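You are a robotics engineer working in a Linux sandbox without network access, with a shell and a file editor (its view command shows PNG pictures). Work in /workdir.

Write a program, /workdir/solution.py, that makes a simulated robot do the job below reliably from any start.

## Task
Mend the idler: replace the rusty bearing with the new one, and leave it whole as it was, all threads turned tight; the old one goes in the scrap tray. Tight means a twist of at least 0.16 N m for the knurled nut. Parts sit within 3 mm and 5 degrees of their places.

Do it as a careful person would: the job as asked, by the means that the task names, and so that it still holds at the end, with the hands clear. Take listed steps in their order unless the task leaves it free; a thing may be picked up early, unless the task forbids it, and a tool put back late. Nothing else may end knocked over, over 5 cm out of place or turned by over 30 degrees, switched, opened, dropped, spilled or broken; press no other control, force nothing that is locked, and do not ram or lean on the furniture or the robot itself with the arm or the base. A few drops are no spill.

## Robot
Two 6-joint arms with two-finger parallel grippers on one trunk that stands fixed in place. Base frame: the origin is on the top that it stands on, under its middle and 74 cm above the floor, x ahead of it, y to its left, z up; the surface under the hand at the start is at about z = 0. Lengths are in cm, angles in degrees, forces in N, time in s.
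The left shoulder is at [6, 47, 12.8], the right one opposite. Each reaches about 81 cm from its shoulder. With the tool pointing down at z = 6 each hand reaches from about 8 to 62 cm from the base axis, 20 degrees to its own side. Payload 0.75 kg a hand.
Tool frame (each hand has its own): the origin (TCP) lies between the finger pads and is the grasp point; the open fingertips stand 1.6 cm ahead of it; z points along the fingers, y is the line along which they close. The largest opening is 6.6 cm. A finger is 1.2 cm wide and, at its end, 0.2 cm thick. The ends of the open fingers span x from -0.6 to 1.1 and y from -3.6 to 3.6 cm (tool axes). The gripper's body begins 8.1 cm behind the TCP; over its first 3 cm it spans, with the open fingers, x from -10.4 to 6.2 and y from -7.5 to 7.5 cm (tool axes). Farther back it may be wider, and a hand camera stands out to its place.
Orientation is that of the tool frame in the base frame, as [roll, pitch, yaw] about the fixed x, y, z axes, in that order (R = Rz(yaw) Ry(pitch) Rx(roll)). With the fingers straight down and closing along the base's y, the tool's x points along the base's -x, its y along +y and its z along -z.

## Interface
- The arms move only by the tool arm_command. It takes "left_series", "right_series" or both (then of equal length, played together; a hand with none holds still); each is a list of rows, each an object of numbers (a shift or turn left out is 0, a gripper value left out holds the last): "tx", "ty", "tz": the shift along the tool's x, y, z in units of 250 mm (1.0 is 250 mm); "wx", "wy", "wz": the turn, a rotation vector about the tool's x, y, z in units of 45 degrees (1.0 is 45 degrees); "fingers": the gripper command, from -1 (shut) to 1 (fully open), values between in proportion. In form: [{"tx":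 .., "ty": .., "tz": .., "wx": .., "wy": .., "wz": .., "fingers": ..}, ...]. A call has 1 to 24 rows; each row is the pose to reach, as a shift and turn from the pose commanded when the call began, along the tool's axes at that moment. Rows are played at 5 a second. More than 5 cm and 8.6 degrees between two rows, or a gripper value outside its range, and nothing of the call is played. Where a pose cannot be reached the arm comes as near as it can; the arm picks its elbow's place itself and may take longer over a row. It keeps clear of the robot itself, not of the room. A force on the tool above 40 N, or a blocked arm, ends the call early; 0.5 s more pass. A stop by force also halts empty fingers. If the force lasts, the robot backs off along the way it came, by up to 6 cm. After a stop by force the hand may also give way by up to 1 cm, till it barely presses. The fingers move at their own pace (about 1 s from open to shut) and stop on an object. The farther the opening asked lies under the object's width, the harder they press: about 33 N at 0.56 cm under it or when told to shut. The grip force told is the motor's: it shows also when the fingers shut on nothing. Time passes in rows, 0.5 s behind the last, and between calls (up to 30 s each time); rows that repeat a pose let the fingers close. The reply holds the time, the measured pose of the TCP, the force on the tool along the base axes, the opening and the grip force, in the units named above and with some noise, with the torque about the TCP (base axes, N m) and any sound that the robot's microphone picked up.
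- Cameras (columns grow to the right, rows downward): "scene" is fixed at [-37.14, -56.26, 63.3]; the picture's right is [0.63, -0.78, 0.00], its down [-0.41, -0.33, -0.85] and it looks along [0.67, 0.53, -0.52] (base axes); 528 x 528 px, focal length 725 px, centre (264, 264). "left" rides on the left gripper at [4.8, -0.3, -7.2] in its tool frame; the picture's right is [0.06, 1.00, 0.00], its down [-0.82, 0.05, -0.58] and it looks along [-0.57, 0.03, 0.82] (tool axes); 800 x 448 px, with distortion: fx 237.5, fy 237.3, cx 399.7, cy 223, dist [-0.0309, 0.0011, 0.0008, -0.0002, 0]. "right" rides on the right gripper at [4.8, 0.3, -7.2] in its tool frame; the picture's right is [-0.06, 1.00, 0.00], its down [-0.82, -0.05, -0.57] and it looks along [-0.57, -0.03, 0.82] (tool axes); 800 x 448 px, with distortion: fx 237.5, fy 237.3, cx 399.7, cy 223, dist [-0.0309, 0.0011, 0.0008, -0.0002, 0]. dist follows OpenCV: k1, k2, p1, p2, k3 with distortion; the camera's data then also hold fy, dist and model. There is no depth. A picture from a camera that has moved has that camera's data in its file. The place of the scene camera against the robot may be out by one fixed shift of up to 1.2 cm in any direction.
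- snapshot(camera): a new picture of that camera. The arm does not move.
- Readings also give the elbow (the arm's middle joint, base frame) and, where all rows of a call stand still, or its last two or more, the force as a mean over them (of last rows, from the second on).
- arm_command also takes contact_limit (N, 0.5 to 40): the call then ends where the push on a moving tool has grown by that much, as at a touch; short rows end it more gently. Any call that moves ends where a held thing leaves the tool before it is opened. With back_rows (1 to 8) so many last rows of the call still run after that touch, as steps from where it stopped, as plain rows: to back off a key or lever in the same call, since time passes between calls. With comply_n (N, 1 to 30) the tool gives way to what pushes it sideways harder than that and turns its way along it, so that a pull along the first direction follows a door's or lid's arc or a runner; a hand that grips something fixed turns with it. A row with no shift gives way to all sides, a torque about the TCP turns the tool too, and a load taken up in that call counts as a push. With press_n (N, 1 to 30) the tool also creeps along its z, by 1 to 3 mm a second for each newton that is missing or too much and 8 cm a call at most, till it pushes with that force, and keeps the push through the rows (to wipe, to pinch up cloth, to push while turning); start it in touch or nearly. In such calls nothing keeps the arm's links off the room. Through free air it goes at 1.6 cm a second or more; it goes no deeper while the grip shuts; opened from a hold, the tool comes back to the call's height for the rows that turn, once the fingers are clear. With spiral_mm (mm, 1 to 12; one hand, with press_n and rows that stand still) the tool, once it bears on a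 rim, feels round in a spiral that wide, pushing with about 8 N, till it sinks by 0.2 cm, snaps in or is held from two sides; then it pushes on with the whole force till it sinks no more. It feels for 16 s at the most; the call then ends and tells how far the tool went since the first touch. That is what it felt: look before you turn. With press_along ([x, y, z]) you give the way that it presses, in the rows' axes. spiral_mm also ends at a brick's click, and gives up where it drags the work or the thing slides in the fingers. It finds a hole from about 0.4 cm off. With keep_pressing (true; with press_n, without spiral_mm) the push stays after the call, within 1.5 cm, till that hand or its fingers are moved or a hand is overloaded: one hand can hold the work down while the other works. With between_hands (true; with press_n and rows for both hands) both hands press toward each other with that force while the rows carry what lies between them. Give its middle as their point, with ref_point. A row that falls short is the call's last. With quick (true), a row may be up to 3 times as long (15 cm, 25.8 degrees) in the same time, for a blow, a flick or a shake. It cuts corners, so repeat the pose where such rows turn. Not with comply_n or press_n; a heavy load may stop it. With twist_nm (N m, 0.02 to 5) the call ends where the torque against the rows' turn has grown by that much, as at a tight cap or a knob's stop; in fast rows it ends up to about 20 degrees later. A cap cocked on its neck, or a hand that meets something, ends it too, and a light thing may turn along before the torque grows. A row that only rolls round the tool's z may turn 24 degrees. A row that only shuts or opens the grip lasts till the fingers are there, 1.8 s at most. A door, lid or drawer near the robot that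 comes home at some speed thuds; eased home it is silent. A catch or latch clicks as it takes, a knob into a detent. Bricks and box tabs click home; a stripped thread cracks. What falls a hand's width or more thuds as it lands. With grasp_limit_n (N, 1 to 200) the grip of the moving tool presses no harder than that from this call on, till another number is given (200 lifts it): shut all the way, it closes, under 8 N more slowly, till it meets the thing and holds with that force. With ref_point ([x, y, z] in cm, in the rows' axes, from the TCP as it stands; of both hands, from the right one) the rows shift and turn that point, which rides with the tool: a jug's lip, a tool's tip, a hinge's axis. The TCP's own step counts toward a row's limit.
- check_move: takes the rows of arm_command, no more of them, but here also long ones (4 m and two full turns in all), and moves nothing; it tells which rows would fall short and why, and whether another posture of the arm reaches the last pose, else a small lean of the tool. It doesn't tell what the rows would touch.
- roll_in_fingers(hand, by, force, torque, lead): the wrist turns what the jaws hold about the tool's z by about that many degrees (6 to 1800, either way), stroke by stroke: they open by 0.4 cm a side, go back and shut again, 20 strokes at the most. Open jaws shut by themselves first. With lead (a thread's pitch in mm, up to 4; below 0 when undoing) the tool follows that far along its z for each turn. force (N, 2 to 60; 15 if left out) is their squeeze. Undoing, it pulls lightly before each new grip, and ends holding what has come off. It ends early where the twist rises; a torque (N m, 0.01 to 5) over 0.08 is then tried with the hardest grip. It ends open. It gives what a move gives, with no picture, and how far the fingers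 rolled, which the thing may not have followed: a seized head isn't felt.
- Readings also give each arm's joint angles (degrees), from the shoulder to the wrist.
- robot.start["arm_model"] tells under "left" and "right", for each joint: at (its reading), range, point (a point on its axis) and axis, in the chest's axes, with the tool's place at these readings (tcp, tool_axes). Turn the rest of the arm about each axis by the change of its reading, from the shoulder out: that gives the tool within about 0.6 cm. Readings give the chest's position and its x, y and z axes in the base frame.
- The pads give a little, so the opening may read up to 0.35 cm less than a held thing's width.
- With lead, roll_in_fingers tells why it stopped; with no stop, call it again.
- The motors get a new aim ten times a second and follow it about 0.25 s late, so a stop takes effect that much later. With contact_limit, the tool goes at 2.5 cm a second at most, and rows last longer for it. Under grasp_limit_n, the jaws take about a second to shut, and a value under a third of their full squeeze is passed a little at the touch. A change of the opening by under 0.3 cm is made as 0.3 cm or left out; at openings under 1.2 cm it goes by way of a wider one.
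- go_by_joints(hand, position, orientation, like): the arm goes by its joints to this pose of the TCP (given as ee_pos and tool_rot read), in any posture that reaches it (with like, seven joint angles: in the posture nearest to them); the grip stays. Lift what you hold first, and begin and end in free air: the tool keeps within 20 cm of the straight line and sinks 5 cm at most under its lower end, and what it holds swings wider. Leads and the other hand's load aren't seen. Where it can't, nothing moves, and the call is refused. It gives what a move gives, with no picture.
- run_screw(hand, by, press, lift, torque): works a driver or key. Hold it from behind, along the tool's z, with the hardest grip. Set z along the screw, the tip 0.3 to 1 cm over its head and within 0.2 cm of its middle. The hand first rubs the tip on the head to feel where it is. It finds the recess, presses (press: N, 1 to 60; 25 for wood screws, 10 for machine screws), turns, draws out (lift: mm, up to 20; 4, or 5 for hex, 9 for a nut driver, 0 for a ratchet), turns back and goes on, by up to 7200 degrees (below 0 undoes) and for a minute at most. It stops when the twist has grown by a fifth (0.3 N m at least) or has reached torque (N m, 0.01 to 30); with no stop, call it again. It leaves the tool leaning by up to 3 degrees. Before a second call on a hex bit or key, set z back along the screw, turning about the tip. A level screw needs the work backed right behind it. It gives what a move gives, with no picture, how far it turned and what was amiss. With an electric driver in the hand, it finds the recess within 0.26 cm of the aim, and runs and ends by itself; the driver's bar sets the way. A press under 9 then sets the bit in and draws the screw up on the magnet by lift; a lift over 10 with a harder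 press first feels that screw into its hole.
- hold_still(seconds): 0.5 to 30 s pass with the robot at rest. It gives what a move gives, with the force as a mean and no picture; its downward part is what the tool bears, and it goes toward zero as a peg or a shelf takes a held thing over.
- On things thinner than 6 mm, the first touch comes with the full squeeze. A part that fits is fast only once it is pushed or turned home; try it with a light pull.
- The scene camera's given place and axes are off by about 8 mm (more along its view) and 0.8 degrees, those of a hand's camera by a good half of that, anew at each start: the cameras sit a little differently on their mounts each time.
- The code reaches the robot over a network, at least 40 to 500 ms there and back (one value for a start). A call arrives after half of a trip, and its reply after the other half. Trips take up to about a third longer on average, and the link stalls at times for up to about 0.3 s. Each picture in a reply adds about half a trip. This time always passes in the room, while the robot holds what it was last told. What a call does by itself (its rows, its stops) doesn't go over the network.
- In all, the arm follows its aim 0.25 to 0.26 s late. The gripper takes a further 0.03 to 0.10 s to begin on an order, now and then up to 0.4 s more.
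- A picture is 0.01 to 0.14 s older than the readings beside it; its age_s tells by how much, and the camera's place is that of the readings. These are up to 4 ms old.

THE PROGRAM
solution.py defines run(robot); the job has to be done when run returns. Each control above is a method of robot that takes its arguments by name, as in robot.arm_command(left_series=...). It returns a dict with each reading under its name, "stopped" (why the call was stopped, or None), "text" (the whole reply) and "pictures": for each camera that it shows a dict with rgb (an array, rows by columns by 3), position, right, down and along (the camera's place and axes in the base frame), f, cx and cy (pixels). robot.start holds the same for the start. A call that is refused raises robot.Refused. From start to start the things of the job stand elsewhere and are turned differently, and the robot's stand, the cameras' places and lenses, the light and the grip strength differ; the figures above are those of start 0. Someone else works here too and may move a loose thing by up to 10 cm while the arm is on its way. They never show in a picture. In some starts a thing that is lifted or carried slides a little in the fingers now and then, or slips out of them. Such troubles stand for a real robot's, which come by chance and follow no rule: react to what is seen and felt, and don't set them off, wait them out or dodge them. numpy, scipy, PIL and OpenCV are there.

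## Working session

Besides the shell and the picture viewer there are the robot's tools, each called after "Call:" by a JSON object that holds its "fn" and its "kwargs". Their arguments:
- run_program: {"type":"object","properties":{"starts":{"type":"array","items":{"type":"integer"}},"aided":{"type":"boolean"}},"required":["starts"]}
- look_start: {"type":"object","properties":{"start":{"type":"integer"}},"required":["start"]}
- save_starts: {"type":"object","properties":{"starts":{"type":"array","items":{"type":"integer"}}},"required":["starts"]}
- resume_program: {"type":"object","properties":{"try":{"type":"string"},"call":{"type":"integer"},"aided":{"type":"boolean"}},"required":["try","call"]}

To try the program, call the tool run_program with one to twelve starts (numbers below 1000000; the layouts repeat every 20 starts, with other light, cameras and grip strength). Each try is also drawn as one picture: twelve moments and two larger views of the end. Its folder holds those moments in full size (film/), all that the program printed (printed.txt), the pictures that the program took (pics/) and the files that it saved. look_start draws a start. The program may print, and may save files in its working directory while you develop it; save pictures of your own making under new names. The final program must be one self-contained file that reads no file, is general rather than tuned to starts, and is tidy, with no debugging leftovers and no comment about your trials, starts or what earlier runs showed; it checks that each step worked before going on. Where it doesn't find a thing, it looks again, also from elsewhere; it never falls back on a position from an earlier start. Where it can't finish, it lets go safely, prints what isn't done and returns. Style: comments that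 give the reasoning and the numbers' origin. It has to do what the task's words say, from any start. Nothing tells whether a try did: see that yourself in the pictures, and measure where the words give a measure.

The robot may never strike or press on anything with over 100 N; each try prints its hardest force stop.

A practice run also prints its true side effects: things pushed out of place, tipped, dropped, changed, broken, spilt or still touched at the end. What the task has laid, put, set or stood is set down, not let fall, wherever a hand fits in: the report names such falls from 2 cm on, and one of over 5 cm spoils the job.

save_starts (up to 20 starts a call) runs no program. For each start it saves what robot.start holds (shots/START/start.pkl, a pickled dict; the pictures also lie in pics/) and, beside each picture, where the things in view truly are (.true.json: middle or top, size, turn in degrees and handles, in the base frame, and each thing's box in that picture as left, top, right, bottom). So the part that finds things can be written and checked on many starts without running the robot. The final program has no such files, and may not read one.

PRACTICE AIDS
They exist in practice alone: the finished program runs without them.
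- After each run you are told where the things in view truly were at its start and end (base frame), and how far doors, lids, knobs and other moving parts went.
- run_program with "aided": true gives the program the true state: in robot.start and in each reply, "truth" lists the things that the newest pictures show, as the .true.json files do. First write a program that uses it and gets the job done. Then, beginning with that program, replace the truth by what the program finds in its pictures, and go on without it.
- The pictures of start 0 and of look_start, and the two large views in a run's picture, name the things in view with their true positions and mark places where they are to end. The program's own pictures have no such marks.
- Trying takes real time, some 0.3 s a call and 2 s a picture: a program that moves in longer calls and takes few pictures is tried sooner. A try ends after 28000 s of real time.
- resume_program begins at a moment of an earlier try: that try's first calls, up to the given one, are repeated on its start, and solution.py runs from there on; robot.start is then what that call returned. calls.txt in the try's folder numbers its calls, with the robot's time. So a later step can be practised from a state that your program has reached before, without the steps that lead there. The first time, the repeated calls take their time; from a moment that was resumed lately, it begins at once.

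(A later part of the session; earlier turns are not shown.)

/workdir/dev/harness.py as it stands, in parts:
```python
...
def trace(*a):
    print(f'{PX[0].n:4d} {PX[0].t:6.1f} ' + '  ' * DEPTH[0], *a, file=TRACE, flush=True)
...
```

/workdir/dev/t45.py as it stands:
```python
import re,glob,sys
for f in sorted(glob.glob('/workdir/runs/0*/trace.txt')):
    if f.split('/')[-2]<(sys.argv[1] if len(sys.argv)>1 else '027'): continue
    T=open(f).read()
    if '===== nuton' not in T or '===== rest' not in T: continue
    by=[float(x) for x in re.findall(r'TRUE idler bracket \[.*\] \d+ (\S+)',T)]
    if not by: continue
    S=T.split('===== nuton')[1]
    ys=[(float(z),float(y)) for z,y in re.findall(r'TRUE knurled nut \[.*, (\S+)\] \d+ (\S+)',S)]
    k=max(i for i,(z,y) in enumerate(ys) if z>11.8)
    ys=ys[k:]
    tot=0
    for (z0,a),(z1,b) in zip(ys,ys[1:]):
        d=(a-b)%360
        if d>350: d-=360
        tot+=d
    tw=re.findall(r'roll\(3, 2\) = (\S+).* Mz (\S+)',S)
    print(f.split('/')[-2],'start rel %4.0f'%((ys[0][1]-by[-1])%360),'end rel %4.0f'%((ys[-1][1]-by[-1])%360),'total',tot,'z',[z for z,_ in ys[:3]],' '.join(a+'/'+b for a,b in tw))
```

```bash
cd /workdir && cat src/b_vis.py
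```

```text
# ---------------------------------------------------------------- the things
# Sizes were measured with the hand cameras. A part's frame lies in the middle of
# its underside. `rings` are its sharp circular edges as (radius, height), `solid`
# the cylinders (radius, from, to) that can hide them, `grip` the height of the
# fingertips when it is held, `width` the opening read then, and `seat` the height
# of its underside on the shaft. It is recognised where a `share` of its rings lies
# on edges; the pulley's steps, all one grey, show least. Only the nut has other
# rings from `below`. A ring counts where the sine of its `slant` to the view is large enough.

Part = namedtuple('Part', 'name rings solid grip width seat colour share below slant', defaults=[(), .35])
NUT = Part('nut', ((1.365, 1.53), (.405, 1.53)), ((1.365, .5, 1.53), (.8, 0, 1.53)), .6, 2.54, 10.1, 'grey', .7,
           ((1.365, .5), (.8, 0), (.49, 0)))
WASHER = Part('washer', ((1.605, .4), (.46, .4)), ((1.605, 0, .4),), 0, 3.03, 9.67, 'grey', .55)
NEW = Part('new bearing', ((1.48, 1.1), (.62, 1.1)), ((1.48, 0, 1.1),), .25, 2.83, 2.8, 'grey', .52)
OLD = NEW._replace(name='rusty bearing', colour='rust')
# The pulley is gripped by its hub. The bush and the washer ride on it, fenced in by the fingers.
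STACK = Part('pulley', ((4.41, 1.42), (3.635, 2.87), (2.81, 4.12)),
             ((4.41, 0, 1.42), (3.635, 1.42, 2.87), (2.81, 2.87, 4.12), (1.605, 4.12, 6.17)), 4.35, 3.28, 3.9, 'grey', .4)
NEW_HELD = NEW._replace(rings=((1.445, 1.1), (.66, 1.1)))  # between the jaws it is near enough to show its chamfers

PLATE, BOARD, TRAY = (8., 5.2, 1.65), (7., 5., .9), (6., 4.5, 2.6)  # half length, half width, top
PEG, TRAY_FLOOR = (.6, 1.5), .4  # radius and top of the peg in the board's middle
PLATE_FOOT = .38  # the plate's sides end this far above the table
PLATE_HOLES = [(a * 6.2, b * 3.4) for a in (-1, 1) for b in (-1, 1)]
SHAFT = [(2.2, 1.65, 2.8), (.6, 2.8, 10.9)]
SHAFT_STEP, STUD_TOP = 9.8, 10.9

# Outline of the +y finger's end as the hand camera sees it, in tool axes with the
# jaws shut, and the middle of the fingertips, which is the point that is steered.
FINGER = np.array([[1.37, 1.64, -1.44], [.89, .01, 1.56], [-.11, -.01, 1.40], [-1.21, .30, -1.48]])
TIP = np.array([.38, 0, 1.5])


# -------------------------------------------------------------------- vision
# In this section M is always the pose of the thing in the camera's frame.

class Picture:
    """A picture with its lens. Colours are judged against the table's wood,
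    which takes out the camera's colour cast and the light's strength."""

    def __init__(self, data):
        self.image = data['rgb'].astype(np.float32)
        U, _, Vt = np.linalg.svd(np.array([data['right'], data['down'], data['along']], float).T)
        self.told = pose(U @ Vt, data['position'])
        self.focal = np.array([data['f'], data.get('fy', data['f'])])
        self.centre = np.array([data['cx'], data['cy']])
        self.distortion = np.array(data.get('dist', np.zeros(5)), float)
        self.blind = np.zeros(self.image.shape[:2], np.uint8)
        some = self.image[::3, ::3].reshape(-1, 3) + 1
        red, yellow = np.log(some[:, 0] / some[:, 1]), np.log(some[:, 1] / some[:, 2])
        wooden = (yellow > .35) & (yellow < 1) & (red > .05) & (red < .45) & (some[:, 0] > 70)
        self.wood = np.median(some[wooden], 0) if wooden.sum() > 50 else np.array([150., 120, 75])

    def tones(self, rgb):
        """Brightness, redness and yellowness as logarithms; wood has 0 for each."""
        L = np.log((np.maximum(rgb, 0) + 3) / (self.wood + 3))
        return L[..., 1], L[..., 0] - L[..., 1], L[..., 1] - L[..., 2]

    def project(self, P):
        z = np.maximum(P[..., 2], 1e-3)
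        x, y = P[..., 0] / z, P[..., 1] / z
        k1, k2, p1, p2, k3 = self.distortion
        r2 = np.minimum(x * x + y * y, 6)
        g = 1 + r2 * (k1 + r2 * (k2 + r2 * k3))
        return np.stack([x * g + 2 * p1 * x * y + p2 * (r2 + 2 * x * x),
                         y * g + 2 * p2 * x * y + p1 * (r2 + 2 * y * y)], -1) * self.focal + self.centre

    def sample(self, uv):
        uv = uv.astype(np.float32)
        return cv2.remap(self.image, uv[..., 0], uv[..., 1], cv2.INTER_CUBIC, borderMode=cv2.BORDER_REPLICATE)

    def shows(self, uv, margin=4):
        """Which of these pixels lie in the picture and not behind the fingers."""
        rows, columns = self.blind.shape
        u, v = np.clip(uv[..., 0], 0, columns - 1), np.clip(uv[..., 1], 0, rows - 1)
        return ((u > margin) & (u < columns - 1 - margin) & (v > margin) & (v < rows - 1 - margin)
                & (self.blind[v.astype(int), u.astype(int)] == 0))

    def blank_fingers(self, mount, opening):
        for sign in (-1, 1):
            outline = np.vstack([[1.9, 3.3, -4.3], FINGER, [-2.1, .5, -4.]])
            uv = self.project(carry(inv(mount), (outline + [0, opening / 2, 0]) * [1, sign, 1]))
            edge = self.centre[0] + sign * 900
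            cv2.fillPoly(self.blind, [np.int32(np.r_[uv, [[uv[-1, 0], 600], [edge, 600], [edge, uv[0, 1]]]])], 1)
        self.blind = cv2.dilate(self.blind, np.ones((7, 7), np.uint8))

    def plan(self, M, z, half, cell):
        """The plane at height z of frame M seen from above: its tones, which cells
        the picture shows, and the cells' coordinates along either axis."""
        grid = np.arange(-half, half + cell / 2, cell)
        X, Y = np.meshgrid(grid, grid)
        P = carry(M, np.stack([X, Y, np.full_like(X, z)], -1))
        uv = self.project(P)
        seen = self.shows(uv, 1) & (P[..., 2] > .3 * norm(P, axis=-1))
        return self.tones(cv2.GaussianBlur(self.sample(uv), (0, 0), .8)), seen, grid


def painted(tones, colour):
    """Which pixels have this colour; each limit lies midway between neighbours."""
    bright, red, yellow = tones
    green = .5 * yellow - red
    if colour == 'green':
        return (green > .14) & (bright > -1.5)
    if colour == 'red':
        return (red > .3) & (bright > -2.3)
    if colour == 'rust':
        return (red > .17) & (red - yellow < .5)
    if colour == 'grey':
        return (yellow < -.15) & (red < .1) & (bright > -1.4) & (green < .06)
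    warm = (red > -.12) & (red < .25) & (yellow > -.15)
    if colour == 'brown':
        return warm & (red > .03) & (bright < -.35)
    return warm & (bright > -.9)


def blurred(mask, kernel):
    """The share of the kernel that the mask fills, for every place."""
    kernel = kernel.astype(np.float32)
    return cv2.filter2D(mask.astype(np.float32), -1, kernel / kernel.sum(), borderType=cv2.BORDER_CONSTANT)


def find_slab(picture, M, size, colour, half, yaws, cell=.25):
    """Place and yaw, in frame M, of a coloured oblong with wood round it, and a
    score that is 1 where all of that is seen."""
    length, width, top = size
    tones, seen, grid = picture.plan(M, top, half, cell)
    own = seen & painted(tones, colour)
    sign = own * 1. - (seen & painted(tones, 'wood') & ~own)
    X, Y = np.meshgrid(*[cell * np.arange(-(11 // cell), 11 // cell + 1)] * 2)
    best = -np.inf, None
    for yaw in yaws:
        u, v = np.abs(np.tensordot(rz(yaw)[:2, :2].T, [X, Y], 1))
        inner = (u < length) & (v < width)
        rim = (u < length + 1.2) & (v < width + 1.2) & ~inner
        score = .7 * blurred(sign, inner) - .3 * blurred(sign, rim)
        i, j = np.unravel_index(score.argmax(), score.shape)
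        if score[i, j] > best[0]:
            best = score[i, j], pose(rz(yaw), [grid[j], grid[i], 0])
    return best[::-1]


def circle(radius, z, count, middle=(0, 0)):
    """Points and tangents of a level circle."""
    a = np.arange(count) * 2 * np.pi / count
    c, s, flat = np.cos(a), np.sin(a), np.zeros(count)
    return np.c_[middle[0] + radius * c, middle[1] + radius * s, flat + z], np.c_[-s, c, flat]


def hidden(P, eye, cylinders, grow=0.):
    """Which points the cylinders round the z axis hide from the eye."""
    d = eye - P
    d[np.abs(d[:, 2]) < 1e-9, 2] = 1e-9
    nearest = -(P[:, :2] * d[:, :2]).sum(1) / np.maximum((d[:, :2] ** 2).sum(1), 1e-9)
    out = np.zeros(len(P), bool)
    for radius, low, high in cylinders:
        ends = np.sort([(low + .01 - P[:, 2]) / d[:, 2], (high - .01 - P[:, 2]) / d[:, 2]], 0).clip(0, 1)
        t = np.clip(nearest, *ends)
        out |= (ends[1] > ends[0]) & (norm(P[:, :2] + t[:, None] * d[:, :2], axis=1) < radius + grow - .002)
    return out


def across(picture, M, P, tangents):
    """Pixels of edge points, and the edge's normal there."""
    uv = picture.project(carry(M, P))
    t = picture.project(carry(M, P + .01 * tangents)) - uv
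    return uv, np.c_[-t[:, 1], t[:, 0]] / (norm(t, axis=1)[:, None] + 1e-12)


def find_edges(picture, M, P, tangents, span, strength):
    """Looks `span` pixels to either side of each edge point for the peak of
    strength(colours, their slope). Gives its pixel, the normal and its height."""
    uv, n = across(picture, M, P, tangents)
    s = np.arange(-span - 4, span + 4.01, .5)
    line, along = uv[:, None] + s[None, :, None] * n[:, None], n[:, None, ::-1] * [1, -1]
    colours = sum(picture.sample(line + k * along) for k in (-.8, 0, .8)) / 3
    g = strength(colours, 2 * gaussian_filter1d(colours, 1.2, axis=1, order=1))
    peak = (g >= np.roll(g, 1, 1)) & (g >= np.roll(g, -1, 1)) & (np.abs(s) <= span)
    k = np.where(peak, g * np.exp(-.5 * (s / (1.2 * span)) ** 2), -1e9).argmax(1).clip(1, len(s) - 2)
    i = np.arange(len(P))
    a, b, c = g[i, k - 1], g[i, k], g[i, k + 1]
    offset = s[k] + .5 * np.clip(.5 * (a - c) / np.minimum(a - 2 * b + c, -1e-6), -.5, .5)
    return uv + offset[:, None] * n, n, b * peak[i, k]


def brighter(colours, slope):
    return slope[..., 0]


def any_change(colours, slope):
    return norm(slope, axis=2) / (norm(colours.mean(1), axis=1)[:, None] + 25)


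def align(picture, M, P, pixels, normals, span, guess, weight):
    """Robust least squares: the pose that brings the points P onto the edges found,
    held toward `guess` by `weight`. Also the misses and the pose's information."""
    def misses(M):
        return ((picture.project(carry(M, P)) - pixels) * normals).sum(1)

    for _ in range(4):
        r = misses(M)
        J = np.array([(misses(M @ step) - r) / 1e-3 for step in SMALL_STEPS]).T
        w = 1 / max(span / 4, .6) ** 2 / (1 + (r / max(span / 6, .3)) ** 2)
        information = J.T @ (J * w[:, None])
        M = M @ twist(-np.linalg.solve(information + weight, J.T @ (w * r) + weight @ gap(guess, M)))
    return M, np.abs(misses(M)), information


SMALL_STEPS = [twist(e * 1e-3) for e in np.eye(6)]


def within(*spread):
    return np.diag(1 / np.array(spread, float) ** 2)


def fit_plate(picture, M, guess, weight, spans, cylinders):
    """Fits the bracket's outline and its four holes. Gives the pose, its
    information, and whether enough of the outline was found."""
    def green_to_wood(colours, slope):
        _, red, yellow = picture.tones(gaussian_filter1d(colours, 1.5, axis=1))
        fits = (np.roll(red, 6, 1) < -.17) & (np.roll(red, -5, 1) > -.12) & (np.roll(yellow, -5, 1) > -.15)
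        return slope[..., 0] * fits

    def clear(P, grow):
        return ~hidden(P, eye, cylinders, grow) & picture.shows(picture.project(carry(M, P)))

    for span in spans:
        eye, P, tangents = inv(M)[:3, 3], [], []
        for k in range(4):
            out, half = PLATE[k % 2], PLATE[1 - k % 2]
            normal, along = rz(90 * k).T[:2]
            # A side that faces the camera meets the wood at its foot.
            z = PLATE_FOOT if eye @ normal > out else PLATE[2]
            s = np.arange(.4 - half, half - .39, .3)
            P.append(normal * out + s[:, None] * along + [0, 0, z])
            tangents.append(np.tile(along, (len(s), 1)))
        P, tangents = np.vstack(P), np.vstack(tangents)
        due = clear(P, .25)
        if due.sum() < 12:
            return M, None, False
        pixels, normals, strength = find_edges(picture, M, P[due], tangents[due], span, green_to_wood)
        good = (strength > 3) & picture.shows(pixels)
        found = [(P[due][good], pixels[good], normals[good])]
        for hole in PLATE_HOLES if span <= 3 else ():
            P, tangents = circle(.44, PLATE[2], 8, hole)
            if clear(P, .15).all():
                pixels, normals, strength = find_edges(picture, M, P, tangents, 1.5, lambda c, slope: slope[..., 1])
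                if strength.min() > 5:
                    found.append((P, pixels, normals))
        M, miss, information = align(picture, M, *map(np.vstack, zip(*found)), span, guess, weight)
    return M, information, (miss[:good.sum()] < .6).sum() >= max(12, .6 * due.sum())


def outline(picture, M, part):
    """The points of a part's rings that can be seen, with their tangents. Rings seen
    nearly edge-on are left out, as any straight edge would fit them."""
    eye = inv(M)[:3, 3]
    rings = part.below if part.below and eye[2] < 0 else part.rings
    P, tangents = map(np.vstack, zip(*(circle(r, z, int(16 + 20 * min(r, 2))) for r, z in rings)))
    seen = (~hidden(P, eye, part.solid) & picture.shows(picture.project(carry(M, P)))
            & (np.abs(eye[2] - P[:, 2]) > part.slant * norm(eye - P, axis=1)))
    return P[seen], tangents[seen]


def fit_part(picture, part, guess, spread, search=0.):
    """Fits a part's rings, first trying level shifts of up to `search` cm.
    Gives the pose and the share of the visible rings that lies on edges."""
    M = guess
    P, tangents = outline(picture, M, part)
    if len(P) < 25:
        return M, 0.
    if search:
        pixel = norm(M[:3, 3]) / picture.focal[0]
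        grid = np.arange(-search, search + pixel, max(1.5 * pixel, search / 20))
        shifts = np.array([[a, b, 0] if part.slant else [0, a, b] for a in grid for b in grid])
        n, uv = across(picture, M, P, tangents)[1], picture.project(carry(M, P + shifts[:, None]))
        a, b = picture.sample(uv + 1.5 * n), picture.sample(uv - 1.5 * n)
        score = np.minimum(norm(a - b, axis=2) / (norm(a + b, axis=2) + 50), .15).mean(1)
        M = M @ pose(None, shifts[score.argmax()])
    for span in (4, 2.5, 1.5):
        P, tangents = outline(picture, M, part)
        if len(P) < 25:
            return M, 0.
        pixels, normals, strength = find_edges(picture, M, P, tangents, span, any_change)
        good = strength > .04
        M, miss, _ = align(picture, M, P[good], pixels[good], normals[good], span, guess, within(*spread))
    return M, np.exp(-.5 * (miss / .45) ** 2).sum() / len(P)


def postures(part, face):
    """How a part may lie with the middle of its widest face at this place: flat, propped up, or on its head."""
    axes = [np.eye(3)] + [rz(yaw) @ ry(13 if part is STACK else 30) for yaw in range(0, 360, 90)]
    poses = [pose(axis, face) @ pose(None, [0, 0, -part.solid[0][2]]) for axis in axes]
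    return poses + [pose(rx(180), face)] * bool(part.below)


def on_edge(part, place):
    """How a part may stand on its edge at this place on the table."""
    radius, low, high = part.solid[0]
    return [pose(rz(yaw), [*place[:2], 0]) @ pose(ry(90), [-(low + high) / 2, 0, radius]) for yaw in range(0, 360, 20)]


def rims_of(part):
    """A part on its edge shows from above as a band between its two rims; its faces mirror the table."""
    radius, low, high = part.solid[0]
    return part._replace(rings=((radius, low), (radius, high)) + part.below[1:2], below=(), slant=0, share=.5)


def upper_face(part, M):
    return carry(M, [0, 0, part.solid[0][2] * (M[2, 2] > 0)])


def find_blobs(picture, camera, part, near, lone=False, cell=.25):
    """Places within 16 cm of `near` where a disc of the part's colour stands out, best first. A part
    on its edge shows as a mere speck, which counts if it is `lone`: two thirds surrounded by plain ground."""
    radius, _, top = part.solid[0]
    around = pose(None, [*near[:2], .4])  # midway between the table and the board's top
    tones, seen, grid = picture.plan(inv(camera) @ around, top, 16, cell)
    mask = seen & painted(tones, part.colour)
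    ground = seen & ~mask & np.any([painted(tones, colour) for colour in ('wood', 'brown', 'red', 'green')], 0)
    r = np.hypot(*np.meshgrid(*[cell * np.arange(-((radius + 1.5) // cell), (radius + 1.5) // cell + 1)] * 2))
    disc, surround = (r < radius) & ((r > .4 * radius) | lone), (r > radius + .4) & (r < radius + 1.3)
    score = blurred(mask, disc) - blurred(mask, surround)
    counts = (score > .12) & (blurred(ground, surround) > .65) if lone else score > .25
    peaks = np.argwhere((score == cv2.dilate(score, np.ones((9, 9)))) & counts)
    return [carry(around, [grid[j], grid[i], 0]) for i, j in sorted(peaks, key=lambda p: -score[tuple(p)])[:6]]


def best(fits, least):
    """Of (share, pose) pairs, the pose with the greatest share, or None if that is too small."""
    return max([(least, None)] + fits, key=lambda fit: fit[0])[1]


def fit_fingers(picture, mount, opening):
    """Corrects the camera's pose on the gripper from the fingers' outline, dark
    against the table. Gives None where the outline isn't clear."""
    P, tangents = [], []
    for sign in (-1, 1):
        V = (FINGER + [0, opening / 2, 0]) * [1, sign, 1]
        for k, stretch in enumerate(((.35, .92, 16), (.2, .8, 8), (.08, .8, 16))):
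            d = V[k + 1] - V[k]
            P.append(V[k] + np.linspace(*stretch)[:, None] * d)
            tangents.append(np.tile(sign * d / norm(d), (stretch[2], 1)))
    P, tangents, M = np.vstack(P), np.vstack(tangents), inv(mount)
    grid = np.arange(-1.5, 1.51, .15)
    shifts = np.array(np.meshgrid(grid, grid, grid[::2])).reshape(3, -1).T
    n, uv = across(picture, M, P, tangents)[1], picture.project(carry(M, P)[None] + shifts[:, None])
    a, b = picture.sample(uv + 3 * n)[..., 0], picture.sample(uv - 3 * n)[..., 0]
    M = pose(None, shifts[np.clip((a - b) / (a + b + 20), -.25, .25).mean(1).argmax()]) @ M
    for span in (5, 3, 2):
        pixels, normals, strength = find_edges(picture, M, P, tangents, span, brighter)
        good = strength > 4
        M, miss, _ = align(picture, M, P[good], pixels[good], normals[good], span, inv(mount), within(9, 9, 9, .3, .3, .3))
    return inv(M) if (miss < .7).sum() > .75 * len(P) else None
```

View /workdir/start0/pics/000_scene.png

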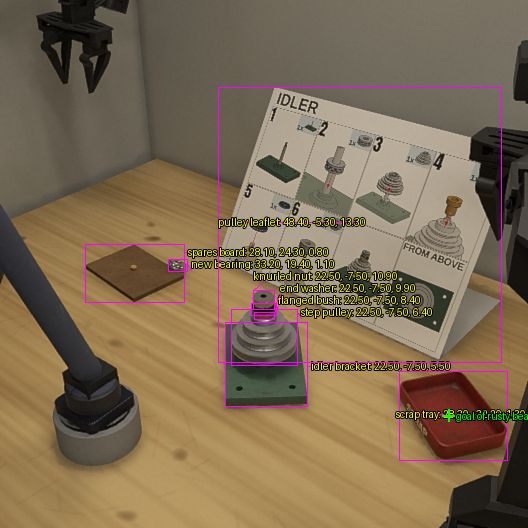

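```bash
cd /workdir && cat dev/build.py && cat dev/exp18.py && cat dev/rep.sh && ls runs | tail -30
```

```text
import sys,pickle,os
# build.py [final] | [resume=TRY:STEP] [until=STEP] [verbose]
opt=dict((a.split('=')+[''])[:2] for a in sys.argv[1:])
s=''.join(open(f'/workdir/src/{f}.py').read() for f in ('a_geo','b_vis','c_arm','d_job'))
if 'final' not in opt:
    res=None
    if 'resume' in opt:
        t,st=opt['resume'].split(':'); res=('/workdir/runs/'+t,st)
        print('call',pickle.load(open(f'{res[0]}/ck_{st}.pkl','rb'))['n'])
    s+=f"\nRESUME={res!r}; UNTIL={opt.get('until','')!r}; VERBOSE={'verbose' in opt}\n"
    s+=open('/workdir/dev/traced.py').read()+open('/workdir/dev/harness.py').read()
    if 'extra' in opt: s+=open('/workdir/dev/'+opt['extra']).read()
open('/workdir/solution.py','w').write(s); compile(s,'solution.py','exec')

def steps(self):
    def again():
        self.take_upright(NUT, TIP[0]-.05)
    def cycles():
        a=self.main
        if NUT in self.mounted: self.unscrew()
        for k in K:
            self.persist(lambda: self.bring_over(NUT, TIP[0]-.05))
            r=RNG.uniform(.6,5)
            a.move(pose(None, rz(RNG.uniform(0,360))@[r,0,0]) @ a.tool())
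            a.release(4); a.lost=NUT
            P=PX[0]; P.hold_still(seconds=4); P.truth.pop('knurled nut',0); P.snapshot(camera='scene'); t=P.truth.get('knurled nut')
            pickle.dump(dump(self), open(f'ck_drop{k}.pkl', 'wb'))
            trace('===== drop',k); print(f'| d{k}@{P.n}', t and (t['centre'],t['tilt']), end=' ')
            try:
                with suppress(Trouble): self.recover()
                self.persist(again)
            except Trouble: print('LOST'); return
    def cont():
        with suppress(Trouble): self.recover()
        self.persist(again)
    return [('a',self.survey),('b',cont if RESUME else cycles)]
K=iter(range(5)); RNG=np.random.default_rng()
Job.steps=steps
if RESUME: SHORT[1]=RESUME[1]
_pe=Job.persist
def pe(self, step):
    if step.__name__=='cont': return step()
    if step.__name__!='again': return _pe(self, step)
    try: return step()
    except Trouble: self.recover(); return step()
Job.persist=pe
#!/bin/bash
cd /workdir; python3 dev/t45.py $1 | sed -E 's/start rel.*total/total/; s/z \[.*\]//' | cut -c1-150; grep -c "sighted False" runs/$1*/trace.txt | grep -v ":0"; grep -E "STOPPED|SOUND|DETOUR|HIGHWAY|centre_washer\(|grasp = False|grip.*= False|examine = None|height_on_shaft.*= None|measure_held.*= False" runs/$1*/trace.txt | grep -v "torque grew" | sed -E "s/ +/ /g; s/runs.$1_start//; s/.trace.txt//; s/; the commanded pose is now the measured one//; s/\(the readings are from after the stop\)//" | cut -c1-150
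048_start182
048_start189
048_start190
048_start191
048_start192
048_start194
048_start195
048_start196
048_start197
048_start225
049_start178
049_start182
049_start189
049_start191
049_start192
049_start194
049_start195
049_start197
050_start178
050_start180
050_start182
050_start183
050_start189
050_start190
050_start191
050_start192
050_start194
050_start195
050_start196
050_start197
```

```bash
cd /workdir && cat dev/tr.sh; grep -n "===== drop" runs/050_start189/trace.txt; grep -c STOPPED runs/050_start189/trace.txt; awk '/===== drop 3/{f=1} f' runs/050_start189/trace.txt | sed -E 's/ +/ /g; s/; the commanded pose is now the measured one//; s/\(the readings are from after the stop\)//' | cut -c1-170 | head -70
```

```text
#!/bin/bash
# tr.sh run from to [exclude-regex] [width]
awk -v a=$2 -v b=$3 '$1+0>=a && $1+0<=b' /workdir/runs/$1/trace.txt | sed -E 's/ +/ /g; s/^ //; s/^([0-9]+) [0-9.]+ /\1 /; s/= None //; s/lean /l/; s/(right|left), //; s/\[ /[/g; s/ \]/]/g; s/(settle|move|go)\([^)]*\)/\1/' | grep -vE "> |release|best_yaw|${4:-NOTHING}" | cut -c1-${5:-150}
166: 122  253.7  ===== drop 0
331: 251  490.0  ===== drop 1
490: 376  717.0  ===== drop 2
545: 412  779.0  ===== drop 3
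106
 412 779.0 ===== drop 3
 412 779.0 > recover()
 414 782.1 release(4.70) = None tip [-4.06 3.09 12.56] lean 0.1 q5 -6 open 4.68 Mz -0.05 
 415 784.3 move([22.99 20. 15.56]/0.1, 1.00) = None tip [-4.07 3.15 15.47] lean 0.8 q5 -6 open 4.68 Mz 0.05 
 416 785.9 go(left, [26.08 18.4 14.66]/0.0) = None tip [-0.9 1.51 14.68] lean 0.1 q5 -2 open 4.68 Mz 0.01 
 417 785.9 TRUE knurled nut [24.3, 20.4, 2.9] 90 -5.0
 417 785.9 sighted True shift [-0. 0.03 0.01]
 418 785.9 sighted True shift [ 0. 0. -0.]
 418 785.9 height_on_shaft(nut, 0.20) = None tip [-0.93 1.5 14.68] lean 0.1 q5 -2 open 4.68 Mz 0.01 
 418 785.9 > search(left, nut, [23.1 19.98 0. ])
 418 785.9 > sweep(left, nut, [23.1 19.98 0. ])
 419 788.5 go(left, [22.2 21.52 15.66]/0.0) = None tip [-4.8 4.5 15.6] lean 0.2 q5 -3 open 4.68 Mz -0.06 
 420 788.5 > inspect(left, nut, [24.35 21.73 0.4 ])
 421 790.6 go(left, [23.35 23.21 10.66]/0.0) = None tip [-3.68 6.23 10.89] lean 0.5 q5 -2 open 4.68 Mz -0.07 
 423 794.3 go(left, [22.58 21.68 10.66]/0.0) = None tip [-4.53 4.71 10.71] lean 0.3 q5 -55 open 4.68 Mz -0.06 
 425 799.5 go(left, [25.07 23.7 10.66]/0.0) = None tip [-1.89 6.9 10.64] lean 0.3 q5 49 open 4.68 Mz 0.01 
 426 799.5 posture([3], nut, [23.85 21.23 1.93]) = [24.06 20.57 2.6 ]/89.3 
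 426 799.5 < inspect = [24.06 20.57 2.6 ]/89.3 tip [-1.89 6.9 10.64] lean 0.3 q5 49 open 4.68 Mz 0.01 
 426 799.5 < sweep = [24.06 20.57 2.6 ]/89.3 tip [-1.89 6.9 10.64] lean 0.3 q5 49 open 4.68 Mz 0.01 
 426 799.5 < search = [24.06 20.57 2.6 ]/89.3 tip [-1.89 6.9 10.64] lean 0.3 q5 49 open 4.68 Mz 0.01 
 428 804.7 release(4.70) = None tip [ 7.71 -53.6 28.17] lean 0.2 q5 19 open 4.72 Mz -0.02 
 428 804.7 < recover = None tip [-1.89 6.9 10.64] lean 0.3 q5 49 open 4.68 Mz 0.01 
 428 804.7 > pick(left, nut, 0.33, 0.00)
 429 806.1 release(5) = None tip [-1.93 6.93 10.63] lean 0.3 q5 49 open 4.96 Mz 0.04 
 429 806.1 > search(left, nut, [24.06 20.57 2.6 ])
 429 806.1 > sweep(left, nut, [24.06 20.57 2.6 ])
 430 809.9 go(left, [23.11 22.07 15.66]/0.0) = None tip [-3.86 5.04 15.7 ] lean 0.5 q5 -3 open 4.96 Mz -0.03 
 431 809.9 > inspect(left, nut, [24.56 21.57 0.4 ])
 432 812.1 go(left, [23.56 23.04 10.66]/0.0) = None tip [-3.4 6.07 10.71] lean 0.2 q5 -3 open 4.96 Mz -0.04 
 434 815.7 go(left, [22.54 21.52 10.66]/0.0) = None tip [-4.54 4.57 10.7 ] lean 0.2 q5 -54 open 4.96 Mz -0.08 
 436 821.0 go(left, [25.04 23.53 10.66]/0.0) = None tip [-1.99 6.79 10.55] lean 0.5 q5 49 open 4.96 Mz 0.06 
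 437 821.0 posture([3], nut, [23.81 21.32 1.93]) = [24.02 20.57 2.57]/89.5 
 437 821.0 < inspect = [24.02 20.57 2.57]/89.5 tip [-1.99 6.79 10.55] lean 0.5 q5 49 open 4.96 Mz 0.06 
 437 821.0 < sweep = [24.02 20.57 2.57]/89.5 tip [-1.99 6.79 10.55] lean 0.5 q5 49 open 4.96 Mz 0.06 
 437 821.0 < search = [24.02 20.57 2.57]/89.5 tip [-1.99 6.79 10.55] lean 0.5 q5 49 open 4.96 Mz 0.06 
 437 821.0 > carry_clear(left, nut, (0.00))
 437 821.0 roomiest(left, nut, [ -4.92 175.08], (0.00), <function Job.close_in.<locals>.tool_at at 0x7feab57e6520>, 2.96) = (175.08,0.00) tip [-1.99 6.79 10.55] lean 0.5 
 438 825.4 release(2.96) = None tip [-2. 6.79 10.57] lean 0.4 q5 49 open 2.96 Mz 0.04 
 439 830.4 go(left, [24.11 21.58 7.06]/0.0) = None tip [-2.96 4.54 7.12] lean 0.4 q5 -52 open 2.96 Mz -0.10 
 440 830.4 refit() = ([24.08 20.63 2.78]/89.5,0.71) 
 441 833.4 move([24.17 21.64 4.67]/0.0, 0.60) = None tip [-2.84 4.63 5.6 ] lean 0.9 q5 -51 open 2.88 Mz -0.14 
 443 836.0 STOPPED stopped in row 3 (left hand): the force on the tool passed its limit at 40 N  F [1.4, -0.2, 8.0]
 450 845.8 settle([24.17 21.64 4.67]/0.0, 0.15, 0.30) = None tip [-2.95 4.69 5.27] lean 0.3 q5 -51 open 2.72 Mz -0.26 
 451 845.8 TRUE step pulley [27.1, 15.7, 6.4] 0 0
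 451 845.8 TRUE flanged bush [27.1, 15.7, 8.4] 0 0
 451 845.8 TRUE end washer [27.1, 15.8, 10.3] 18 0
 451 845.8 refit() = ([24.12 20.57 2.71]/89.4,0.81) 
 452 848.0 STOPPED stopped in row 5 (left hand): the force on the tool passed its limit at 54 N  F [-1.1, 2.4, 4.2]
 452 848.0 move([24.21 21.58 2.2 ]/0.0, 0.60) = None tip [-2.92 4.82 5.25] lean 0.8 q5 -51 open 2.88 Mz 0.02 STOP stopped in row 5 (left hand): the force on the tool pass
 453 849.2 STOPPED stopped in row 3 (left hand): the force on the tool passed its limit at 48 N  F [0.2, 0.2, 7.2]
 454 850.5 STOPPED stopped in row 3 (left hand): the force on the tool passed its limit at 48 N  F [1.2, -0.1, 7.0]
 455 851.8 STOPPED stopped in row 3 (left hand): the force on the tool passed its limit at 49 N  F [0.8, 0.0, 7.7]
 456 853.0 STOPPED stopped in row 3 (left hand): the force on the tool passed its limit at 53 N  F [0.8, 1.9, 6.5]
 457 854.3 STOPPED stopped in row 3 (left hand): the force on the tool passed its limit at 66 N  F [-3.4, 7.8, 7.3]
 458 855.5 STOPPED stopped in row 3 (left hand): the force on the tool passed its limit at 48 N  F [1.4, -0.1, 8.2]
 459 856.9 STOPPED stopped in row 3 (left hand): the force on the tool passed its limit at 49 N  F [0.9, -0.8, 7.7]
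 460 858.1 STOPPED stopped in row 3 (left hand): the force on the tool passed its limit at 48 N  F [1.3, -0.6, 8.0]
 461 859.4 STOPPED stopped in row 3 (left hand): the force on the tool passed its limit at 48 N  F [1.2, -1.0, 7.9]
 461 859.4 settle([24.21 21.58 2.2 ]/0.0, 0.07, 0.12) = None tip [-2.94 4.71 5.13] lean 2.4 q5 -49 open 2.88 Mz -0.03 STOP stopped in row 3 (left hand): the force on the 
 462 859.4 TRUE idler bracket [27.1, 15.7, 5.5] 0 -76.0
 462 859.4 TRUE step pulley [27.1, 15.7, 6.4] 1 0
 462 859.4 TRUE flanged bush [27.1, 15.7, 8.4] 1 0
 462 859.4 TRUE end washer [27.1, 15.7, 9.9] 0 0
 462 859.4 refit() = ([24.12 20.59 2.8 ]/89.4,0.83) 
 463 861.6 STOPPED stopped in row 5 (left hand): the force on the tool passed its limit at 40 N  F [1.5, -0.8, 6.4]
 463 861.6 move([24.2 21.6 2.29]/0.0, 0.60) = None tip [-2.97 4.7 5.11] lean 2.4 q5 -49 open 2.88 Mz 0.05 STOP stopped in row 5 (left hand): the force on the tool passed 
 464 862.9 STOPPED stopped in row 3 (left hand): the force on the tool passed its limit at 45 N  F [1.0, -0.8, 7.4]
 465 864.3 STOPPED stopped in row 3 (left hand): the force on the tool passed its limit at 46 N  F [1.4, -1.5, 9.2]
 466 865.6 STOPPED stopped in row 3 (left hand): the force on the tool passed its limit at 47 N  F [1.9, -0.8, 7.8]
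 467 867.0 STOPPED stopped in row 3 (left hand): the force on the tool passed its limit at 46 N  F [1.8, -1.0, 7.8]
```

```bash
cd /workdir && cat dev/traced.py | head -80; cat dev/harness.py
```

```text
HEADS='inspect sweep carry_clear turn_upright centre_washer calibrate search examine pick grasp lay grip_on_shaft regrip_nut slide hover recover approach tighten'
LINES='go spot_slab posture measure_held free_place height_on_shaft nut_is_free roomiest spin_nut refit washer_offset'


# ======================= DEV HARNESS =======================
import pickle, traceback, sys, functools
np.set_printoptions(precision=2, suppress=True, linewidth=220)
class Proxy:
    def __init__(s, robot, n=0):
        s.r, s.n, s.start, s.Refused, s.truth, s.t = robot, n, robot.start, robot.Refused, {}, 0
        s.note(robot.start)
    def note(s, r):
        s.t = r.get('t', s.t); s.last = r
        for t in r.get('truth') or []:
            if 'centre' in t: s.truth[t['name']] = dict(t, n=s.n)
    def __getattr__(s, k):
        f = getattr(s.r, k)
        def g(**kw):
            try: r = f(**kw)
            except s.Refused as e: trace('REFUSED', e); print('[refused]', end=' '); raise
            s.n += 1; s.note(r); return r
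        return g
TRACE = open('trace.txt', 'w'); LOG = []; CALLS = []; DEPTH = [0]; PX = [None]; JOB = [None]
def trace(*a):
    print(f'{PX[0].n:4d} {PX[0].t:6.1f} ' + '  ' * DEPTH[0], *a, file=TRACE, flush=True)
def brief(v):
    if isinstance(v, Arm): return v.side
    if isinstance(v, Part): return v.name
    if isinstance(v, Picture): return 'pic'
    if isinstance(v, np.ndarray): return f'{v[:3,3]}/{lean(v):.1f}' if v.shape == (4, 4) else str(v)
    if isinstance(v, (float, np.floating)): return f'{v:.2f}'
    if isinstance(v, tuple) and len(v) < 4: return '(' + ','.join(map(brief, v)) + ')'
    if isinstance(v, (list, type({}.values()))): return f'[{len(v)}]'
    return str(v)[:60]
def tipof(a):
    B = a.bracket()[:3, 3] if a.anchor is not None else 0
    return f'tip {a.tool()[:3,3]-B} lean {lean(a.tool()):.1f} q5 {a.q[5]:.0f} open {a.opening:.2f} Mz {a.twist:.2f}' + (f' part {(a.tool()@a.held)[:3,3]-B}/{lean(a.tool()@a.held):.1f}' if a.part and a.held is not None else '') + (f' STOP {a.stopped}' if a.stopped else '')
def traced(cls, name, head=False):
    import inspect
    static = isinstance(inspect.getattr_static(cls, name), staticmethod); f = getattr(cls, name)
    def g(*a, **k):
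        arm = next((x for x in a if isinstance(x, Arm)), None)
        if arm is None and not static and name not in ('posture', 'free_place'): arm = a[0].main
        args = ', '.join([brief(x) for x in a[0 if static else 1:]] + [f'{n}={brief(v)}' for n, v in k.items()])
        if name in ('refit', 'spot', 'spot_slab'): args = ''
        if head: trace(f'> {name}({args})')
        DEPTH[0] += 1
        try: r = f(*a, **k)
        finally: DEPTH[0] -= 1
        if name != 'refit' or sys._getframe(1).f_code.co_name in ('close_in', 'lay'):
            trace(f'< {name}' if head else f'{name}({args})', '=', brief(r), tipof(arm) if arm else '', f'held {brief(arm.held)}' if name == 'measure_held' else '')
        return r
    setattr(cls, name, staticmethod(g) if static else g)
for n in 'settle lower roll grip release move'.split(): traced(Arm, n)
for n in HEADS.split(): traced(Job, n, True)
for n in LINES.split(): traced(Job, n)
_snap, _call, _sight = Arm.snap, Arm.call, Arm.sight
SEEN = {}
def snap(self):
    p = _snap(self); P = PX[0]
    LOG.append(dict(n=P.n, side=self.side, cam=self.camera(), tool=self.tool(), B=None if self.anchor is None else self.bracket(), open=self.opening, mount=self.mount, lens=self.lens(), held=self.held, part=self.part and self.part.name, truth=P.last.get('truth'), fn=sys._getframe(1).f_code.co_name + '/' + sys._getframe(2).f_code.co_name))
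    for k, t in P.truth.items():
        if t['n'] == P.n and 'leaflet' not in k:
            v = (t['centre'], t['tilt'], t['yaw'] if 'brack' in k or 'nut' in k else 0)
            if SEEN.get(k) != v: SEEN[k] = v; trace('      TRUE', k, *v)
    return p
def call(self, rows, **kw):
    try: _call(self, rows, **kw)
    finally:
        r = PX[0].last; h = self.side
        CALLS.append(dict(n=PX[0].n, side=h, q=self.q, qc=self.command, way=self.way.copy(), F=r.get(h + '_mean force', r[h + '_force']), M=r[h + '_wrist_torque'], load=self.load, part=self.part and self.part.name))
        if self.stopped: trace('STOPPED', self.stopped, 'F', r[h + '_force'])
        for l in r['text'].split('\n'):
            if any(w in l.lower() for w in ('sound', 'thud', 'click', 'crack', 'heard')): trace('SOUND', l[:150])
        if VERBOSE and self.part: trace('   .', tipof(self), 'F', np.array(r.get(h + '_mean force', r[h + '_force'])))
def sight(self, *a, **k):
    b = inv(self.bracket()) @ self.tool(); r = _sight(self, *a, **k); d = (inv(self.bracket()) @ self.tool())[:3, 3] - b[:3, 3]
    trace('sighted', r, 'shift', d)
    if LOG: LOG[-1].update(cam=self.camera(), tool=self.tool(), B=self.bracket(), mount=self.mount, lens=self.lens())
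    return r
_play = Arm.play
def play(self, poses, free=True):
    top = max(M[2, 3] for M in poses)
    if any(norm(gap(M, self.home)) < .01 for M in poses[1:-1]): trace('DETOUR')
    elif top > 26 and top > max(poses[0][2, 3], poses[-1][2, 3]) + 2: trace('HIGHWAY')
    return _play(self, poses, free)
Arm.snap, Arm.call, Arm.sight, Arm.play = snap, call, sight, play
PARTS = {p.name: p for p in (NUT, STACK, OLD, NEW)}
def enc(v):
    return ('part', v.name) if isinstance(v, Part) else ('arm', v.side) if isinstance(v, Arm) else ('list', [enc(x) for x in v]) if isinstance(v, list) else ('dict', [(enc(k), enc(x)) for k, x in v.items()]) if isinstance(v, dict) else ('raw', v)
def dump(job):
    return dict(n=PX[0].n, job={k: enc(v) for k, v in job.__dict__.items()}, arms={a.side: {k: enc(v) for k, v in a.__dict__.items() if k != 'robot'} for a in job.arms})
def restore(robot, S):
    job = Job.__new__(Job); arms = {h: Arm.__new__(Arm) for h in S['arms']}
    dec = lambda e: PARTS[e[1]] if e[0] == 'part' else arms[e[1]] if e[0] == 'arm' else [dec(x) for x in e[1]] if e[0] == 'list' else {dec(k): dec(x) for k, x in e[1]} if e[0] == 'dict' else e[1]
    for h, a in arms.items(): a.__dict__.update({k: dec(v) for k, v in S['arms'][h].items()}, robot=robot, home=pose(pointing_down(180), [35, .8 * SHOULDER[h][1], 28]))
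    job.__dict__.update({k: dec(v) for k, v in S['job'].items()})
    return job
SHORT = 'survey nutoff stackoff scrap newon stackon nuton rest'.split()
_ti = Trouble.__init__
def ti(self, *a):
    _ti(self, *a); trace('TROUBLE', *a); print(f'[{PX[0].n}: {a[0]}]', end=' ')
Trouble.__init__ = ti
def run(robot):
    import time; t0 = time.time()
    S = pickle.load(open(f'{RESUME[0]}/ck_{RESUME[1]}.pkl', 'rb')) if RESUME else None
    P = PX[0] = Proxy(robot, S['n'] if S else 0)
    job = JOB[0] = restore(P, S) if S else Job(P)
    steps = list(zip(SHORT, [f for _, f in job.steps()]))
    if S: steps = steps[SHORT.index(RESUME[1]):]
    try:
        for name, step in steps:
            pickle.dump(dump(job), open(f'ck_{name}.pkl', 'wb'))
            trace('=====', name); print(f'{name}@{P.n}', end=' ')
            job.persist(step)
            if name == UNTIL: break
        print('DONE', P.n, P.t, job.main.side, f'wall {time.time() - t0:.0f} cpu {time.process_time():.0f}')
    except Exception as e:
        trace(traceback.format_exc()); print('FAILED', P.n, repr(e))
    pickle.dump(dict(pics=LOG, calls=CALLS), open('log.pkl', 'wb'))
```

```bash
cd /workdir && python3 - <<'E'
import re,glob,collections
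zs=collections.Counter()
for f in glob.glob('runs/04[1238]_*/trace.txt'):
    for m in re.finditer(r' go\((left|right), \[([^\]]*)\]',open(f).read()):
        zs[int(float(m.group(2).split()[2]))]+=1
print(sorted(zs.items()))
for f in sorted(glob.glob('runs/04[1238]_*/trace.txt')):
    n=[l.split()[0] for l in open(f) if 'STOPPED' in l and 'torque grew' not in l]
    if n: print(f,n)
zs=collections.Counter()
for f in glob.glob('runs/050_*/trace.txt'):
    t=open(f).read()
    for m in re.finditer(r' go\((left|right), \[([^\]]*)\]',t):
        zs[int(float(m.group(2).split()[2]))]+=1
    for m in re.findall(r'TROUBLE (.*did not get.*)',t): print(f,m)
print(sorted(zs.items()))
E
```

```text
[(2, 49), (3, 109), (4, 96), (5, 325), (6, 89), (7, 15), (8, 7), (9, 49), (10, 20), (11, 45), (12, 95), (13, 148), (14, 100), (15, 208), (16, 82), (17, 138), (18, 28), (19, 20), (20, 10), (21, 104), (22, 71), (23, 165), (24, 45), (25, 80), (26, 4), (27, 4), (28, 342), (36, 4), (38, 2)]
runs/041_start138/trace.txt ['165']
runs/041_start185/trace.txt ['97', '263']
runs/042_start141/trace.txt ['337']
runs/042_start205/trace.txt ['101']
runs/043_start159/trace.txt ['248', '311']
runs/043_start169/trace.txt ['118']
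runs/048_start180/trace.txt ['307']
runs/048_start191/trace.txt ['125']
runs/048_start225/trace.txt ['117']
runs/050_start194/trace.txt the right arm did not get to [ 24. -43.  44.]
runs/050_start194/trace.txt the right arm did not get to [ -6. -22.  23.]
runs/050_start183/trace.txt the left arm did not get to [ 2. 21. 41.]
runs/050_start190/trace.txt the left arm did not get to [35. 62. 23.]
runs/050_start190/trace.txt the left arm did not get to [20. 37. 27.]
runs/050_start190/trace.txt the right arm did not get to [ 21. -40.  45.]
runs/050_start190/trace.txt the left arm did not get to [35. 62. 23.]
runs/050_start190/trace.txt the left arm did not get to [20. 37. 27.]
runs/050_start190/trace.txt the right arm did not get to [ 21. -40.  45.]
runs/050_start190/trace.txt the left arm did not get to [35. 62. 23.]
runs/050_start190/trace.txt the left arm did not get to [20. 37. 27.]
runs/050_start190/trace.txt the right arm did not get to [ 21. -40.  45.]
runs/050_start182/trace.txt the right arm did not get to [ 24. -42.  44.]
[(2, 9), (3, 25), (4, 11), (5, 115), (6, 1), (7, 8), (9, 21), (10, 91), (11, 22), (12, 35), (13, 38), (14, 57), (15, 103), (16, 15), (17, 32), (18, 9), (20, 3), (21, 29), (22, 53), (23, 144), (24, 46), (25, 19), (26, 6), (27, 2), (28, 65), (29, 3), (30, 3), (31, 6), (32, 3), (33, 6), (34, 8), (35, 4), (36, 11), (37, 3), (38, 3)]
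```

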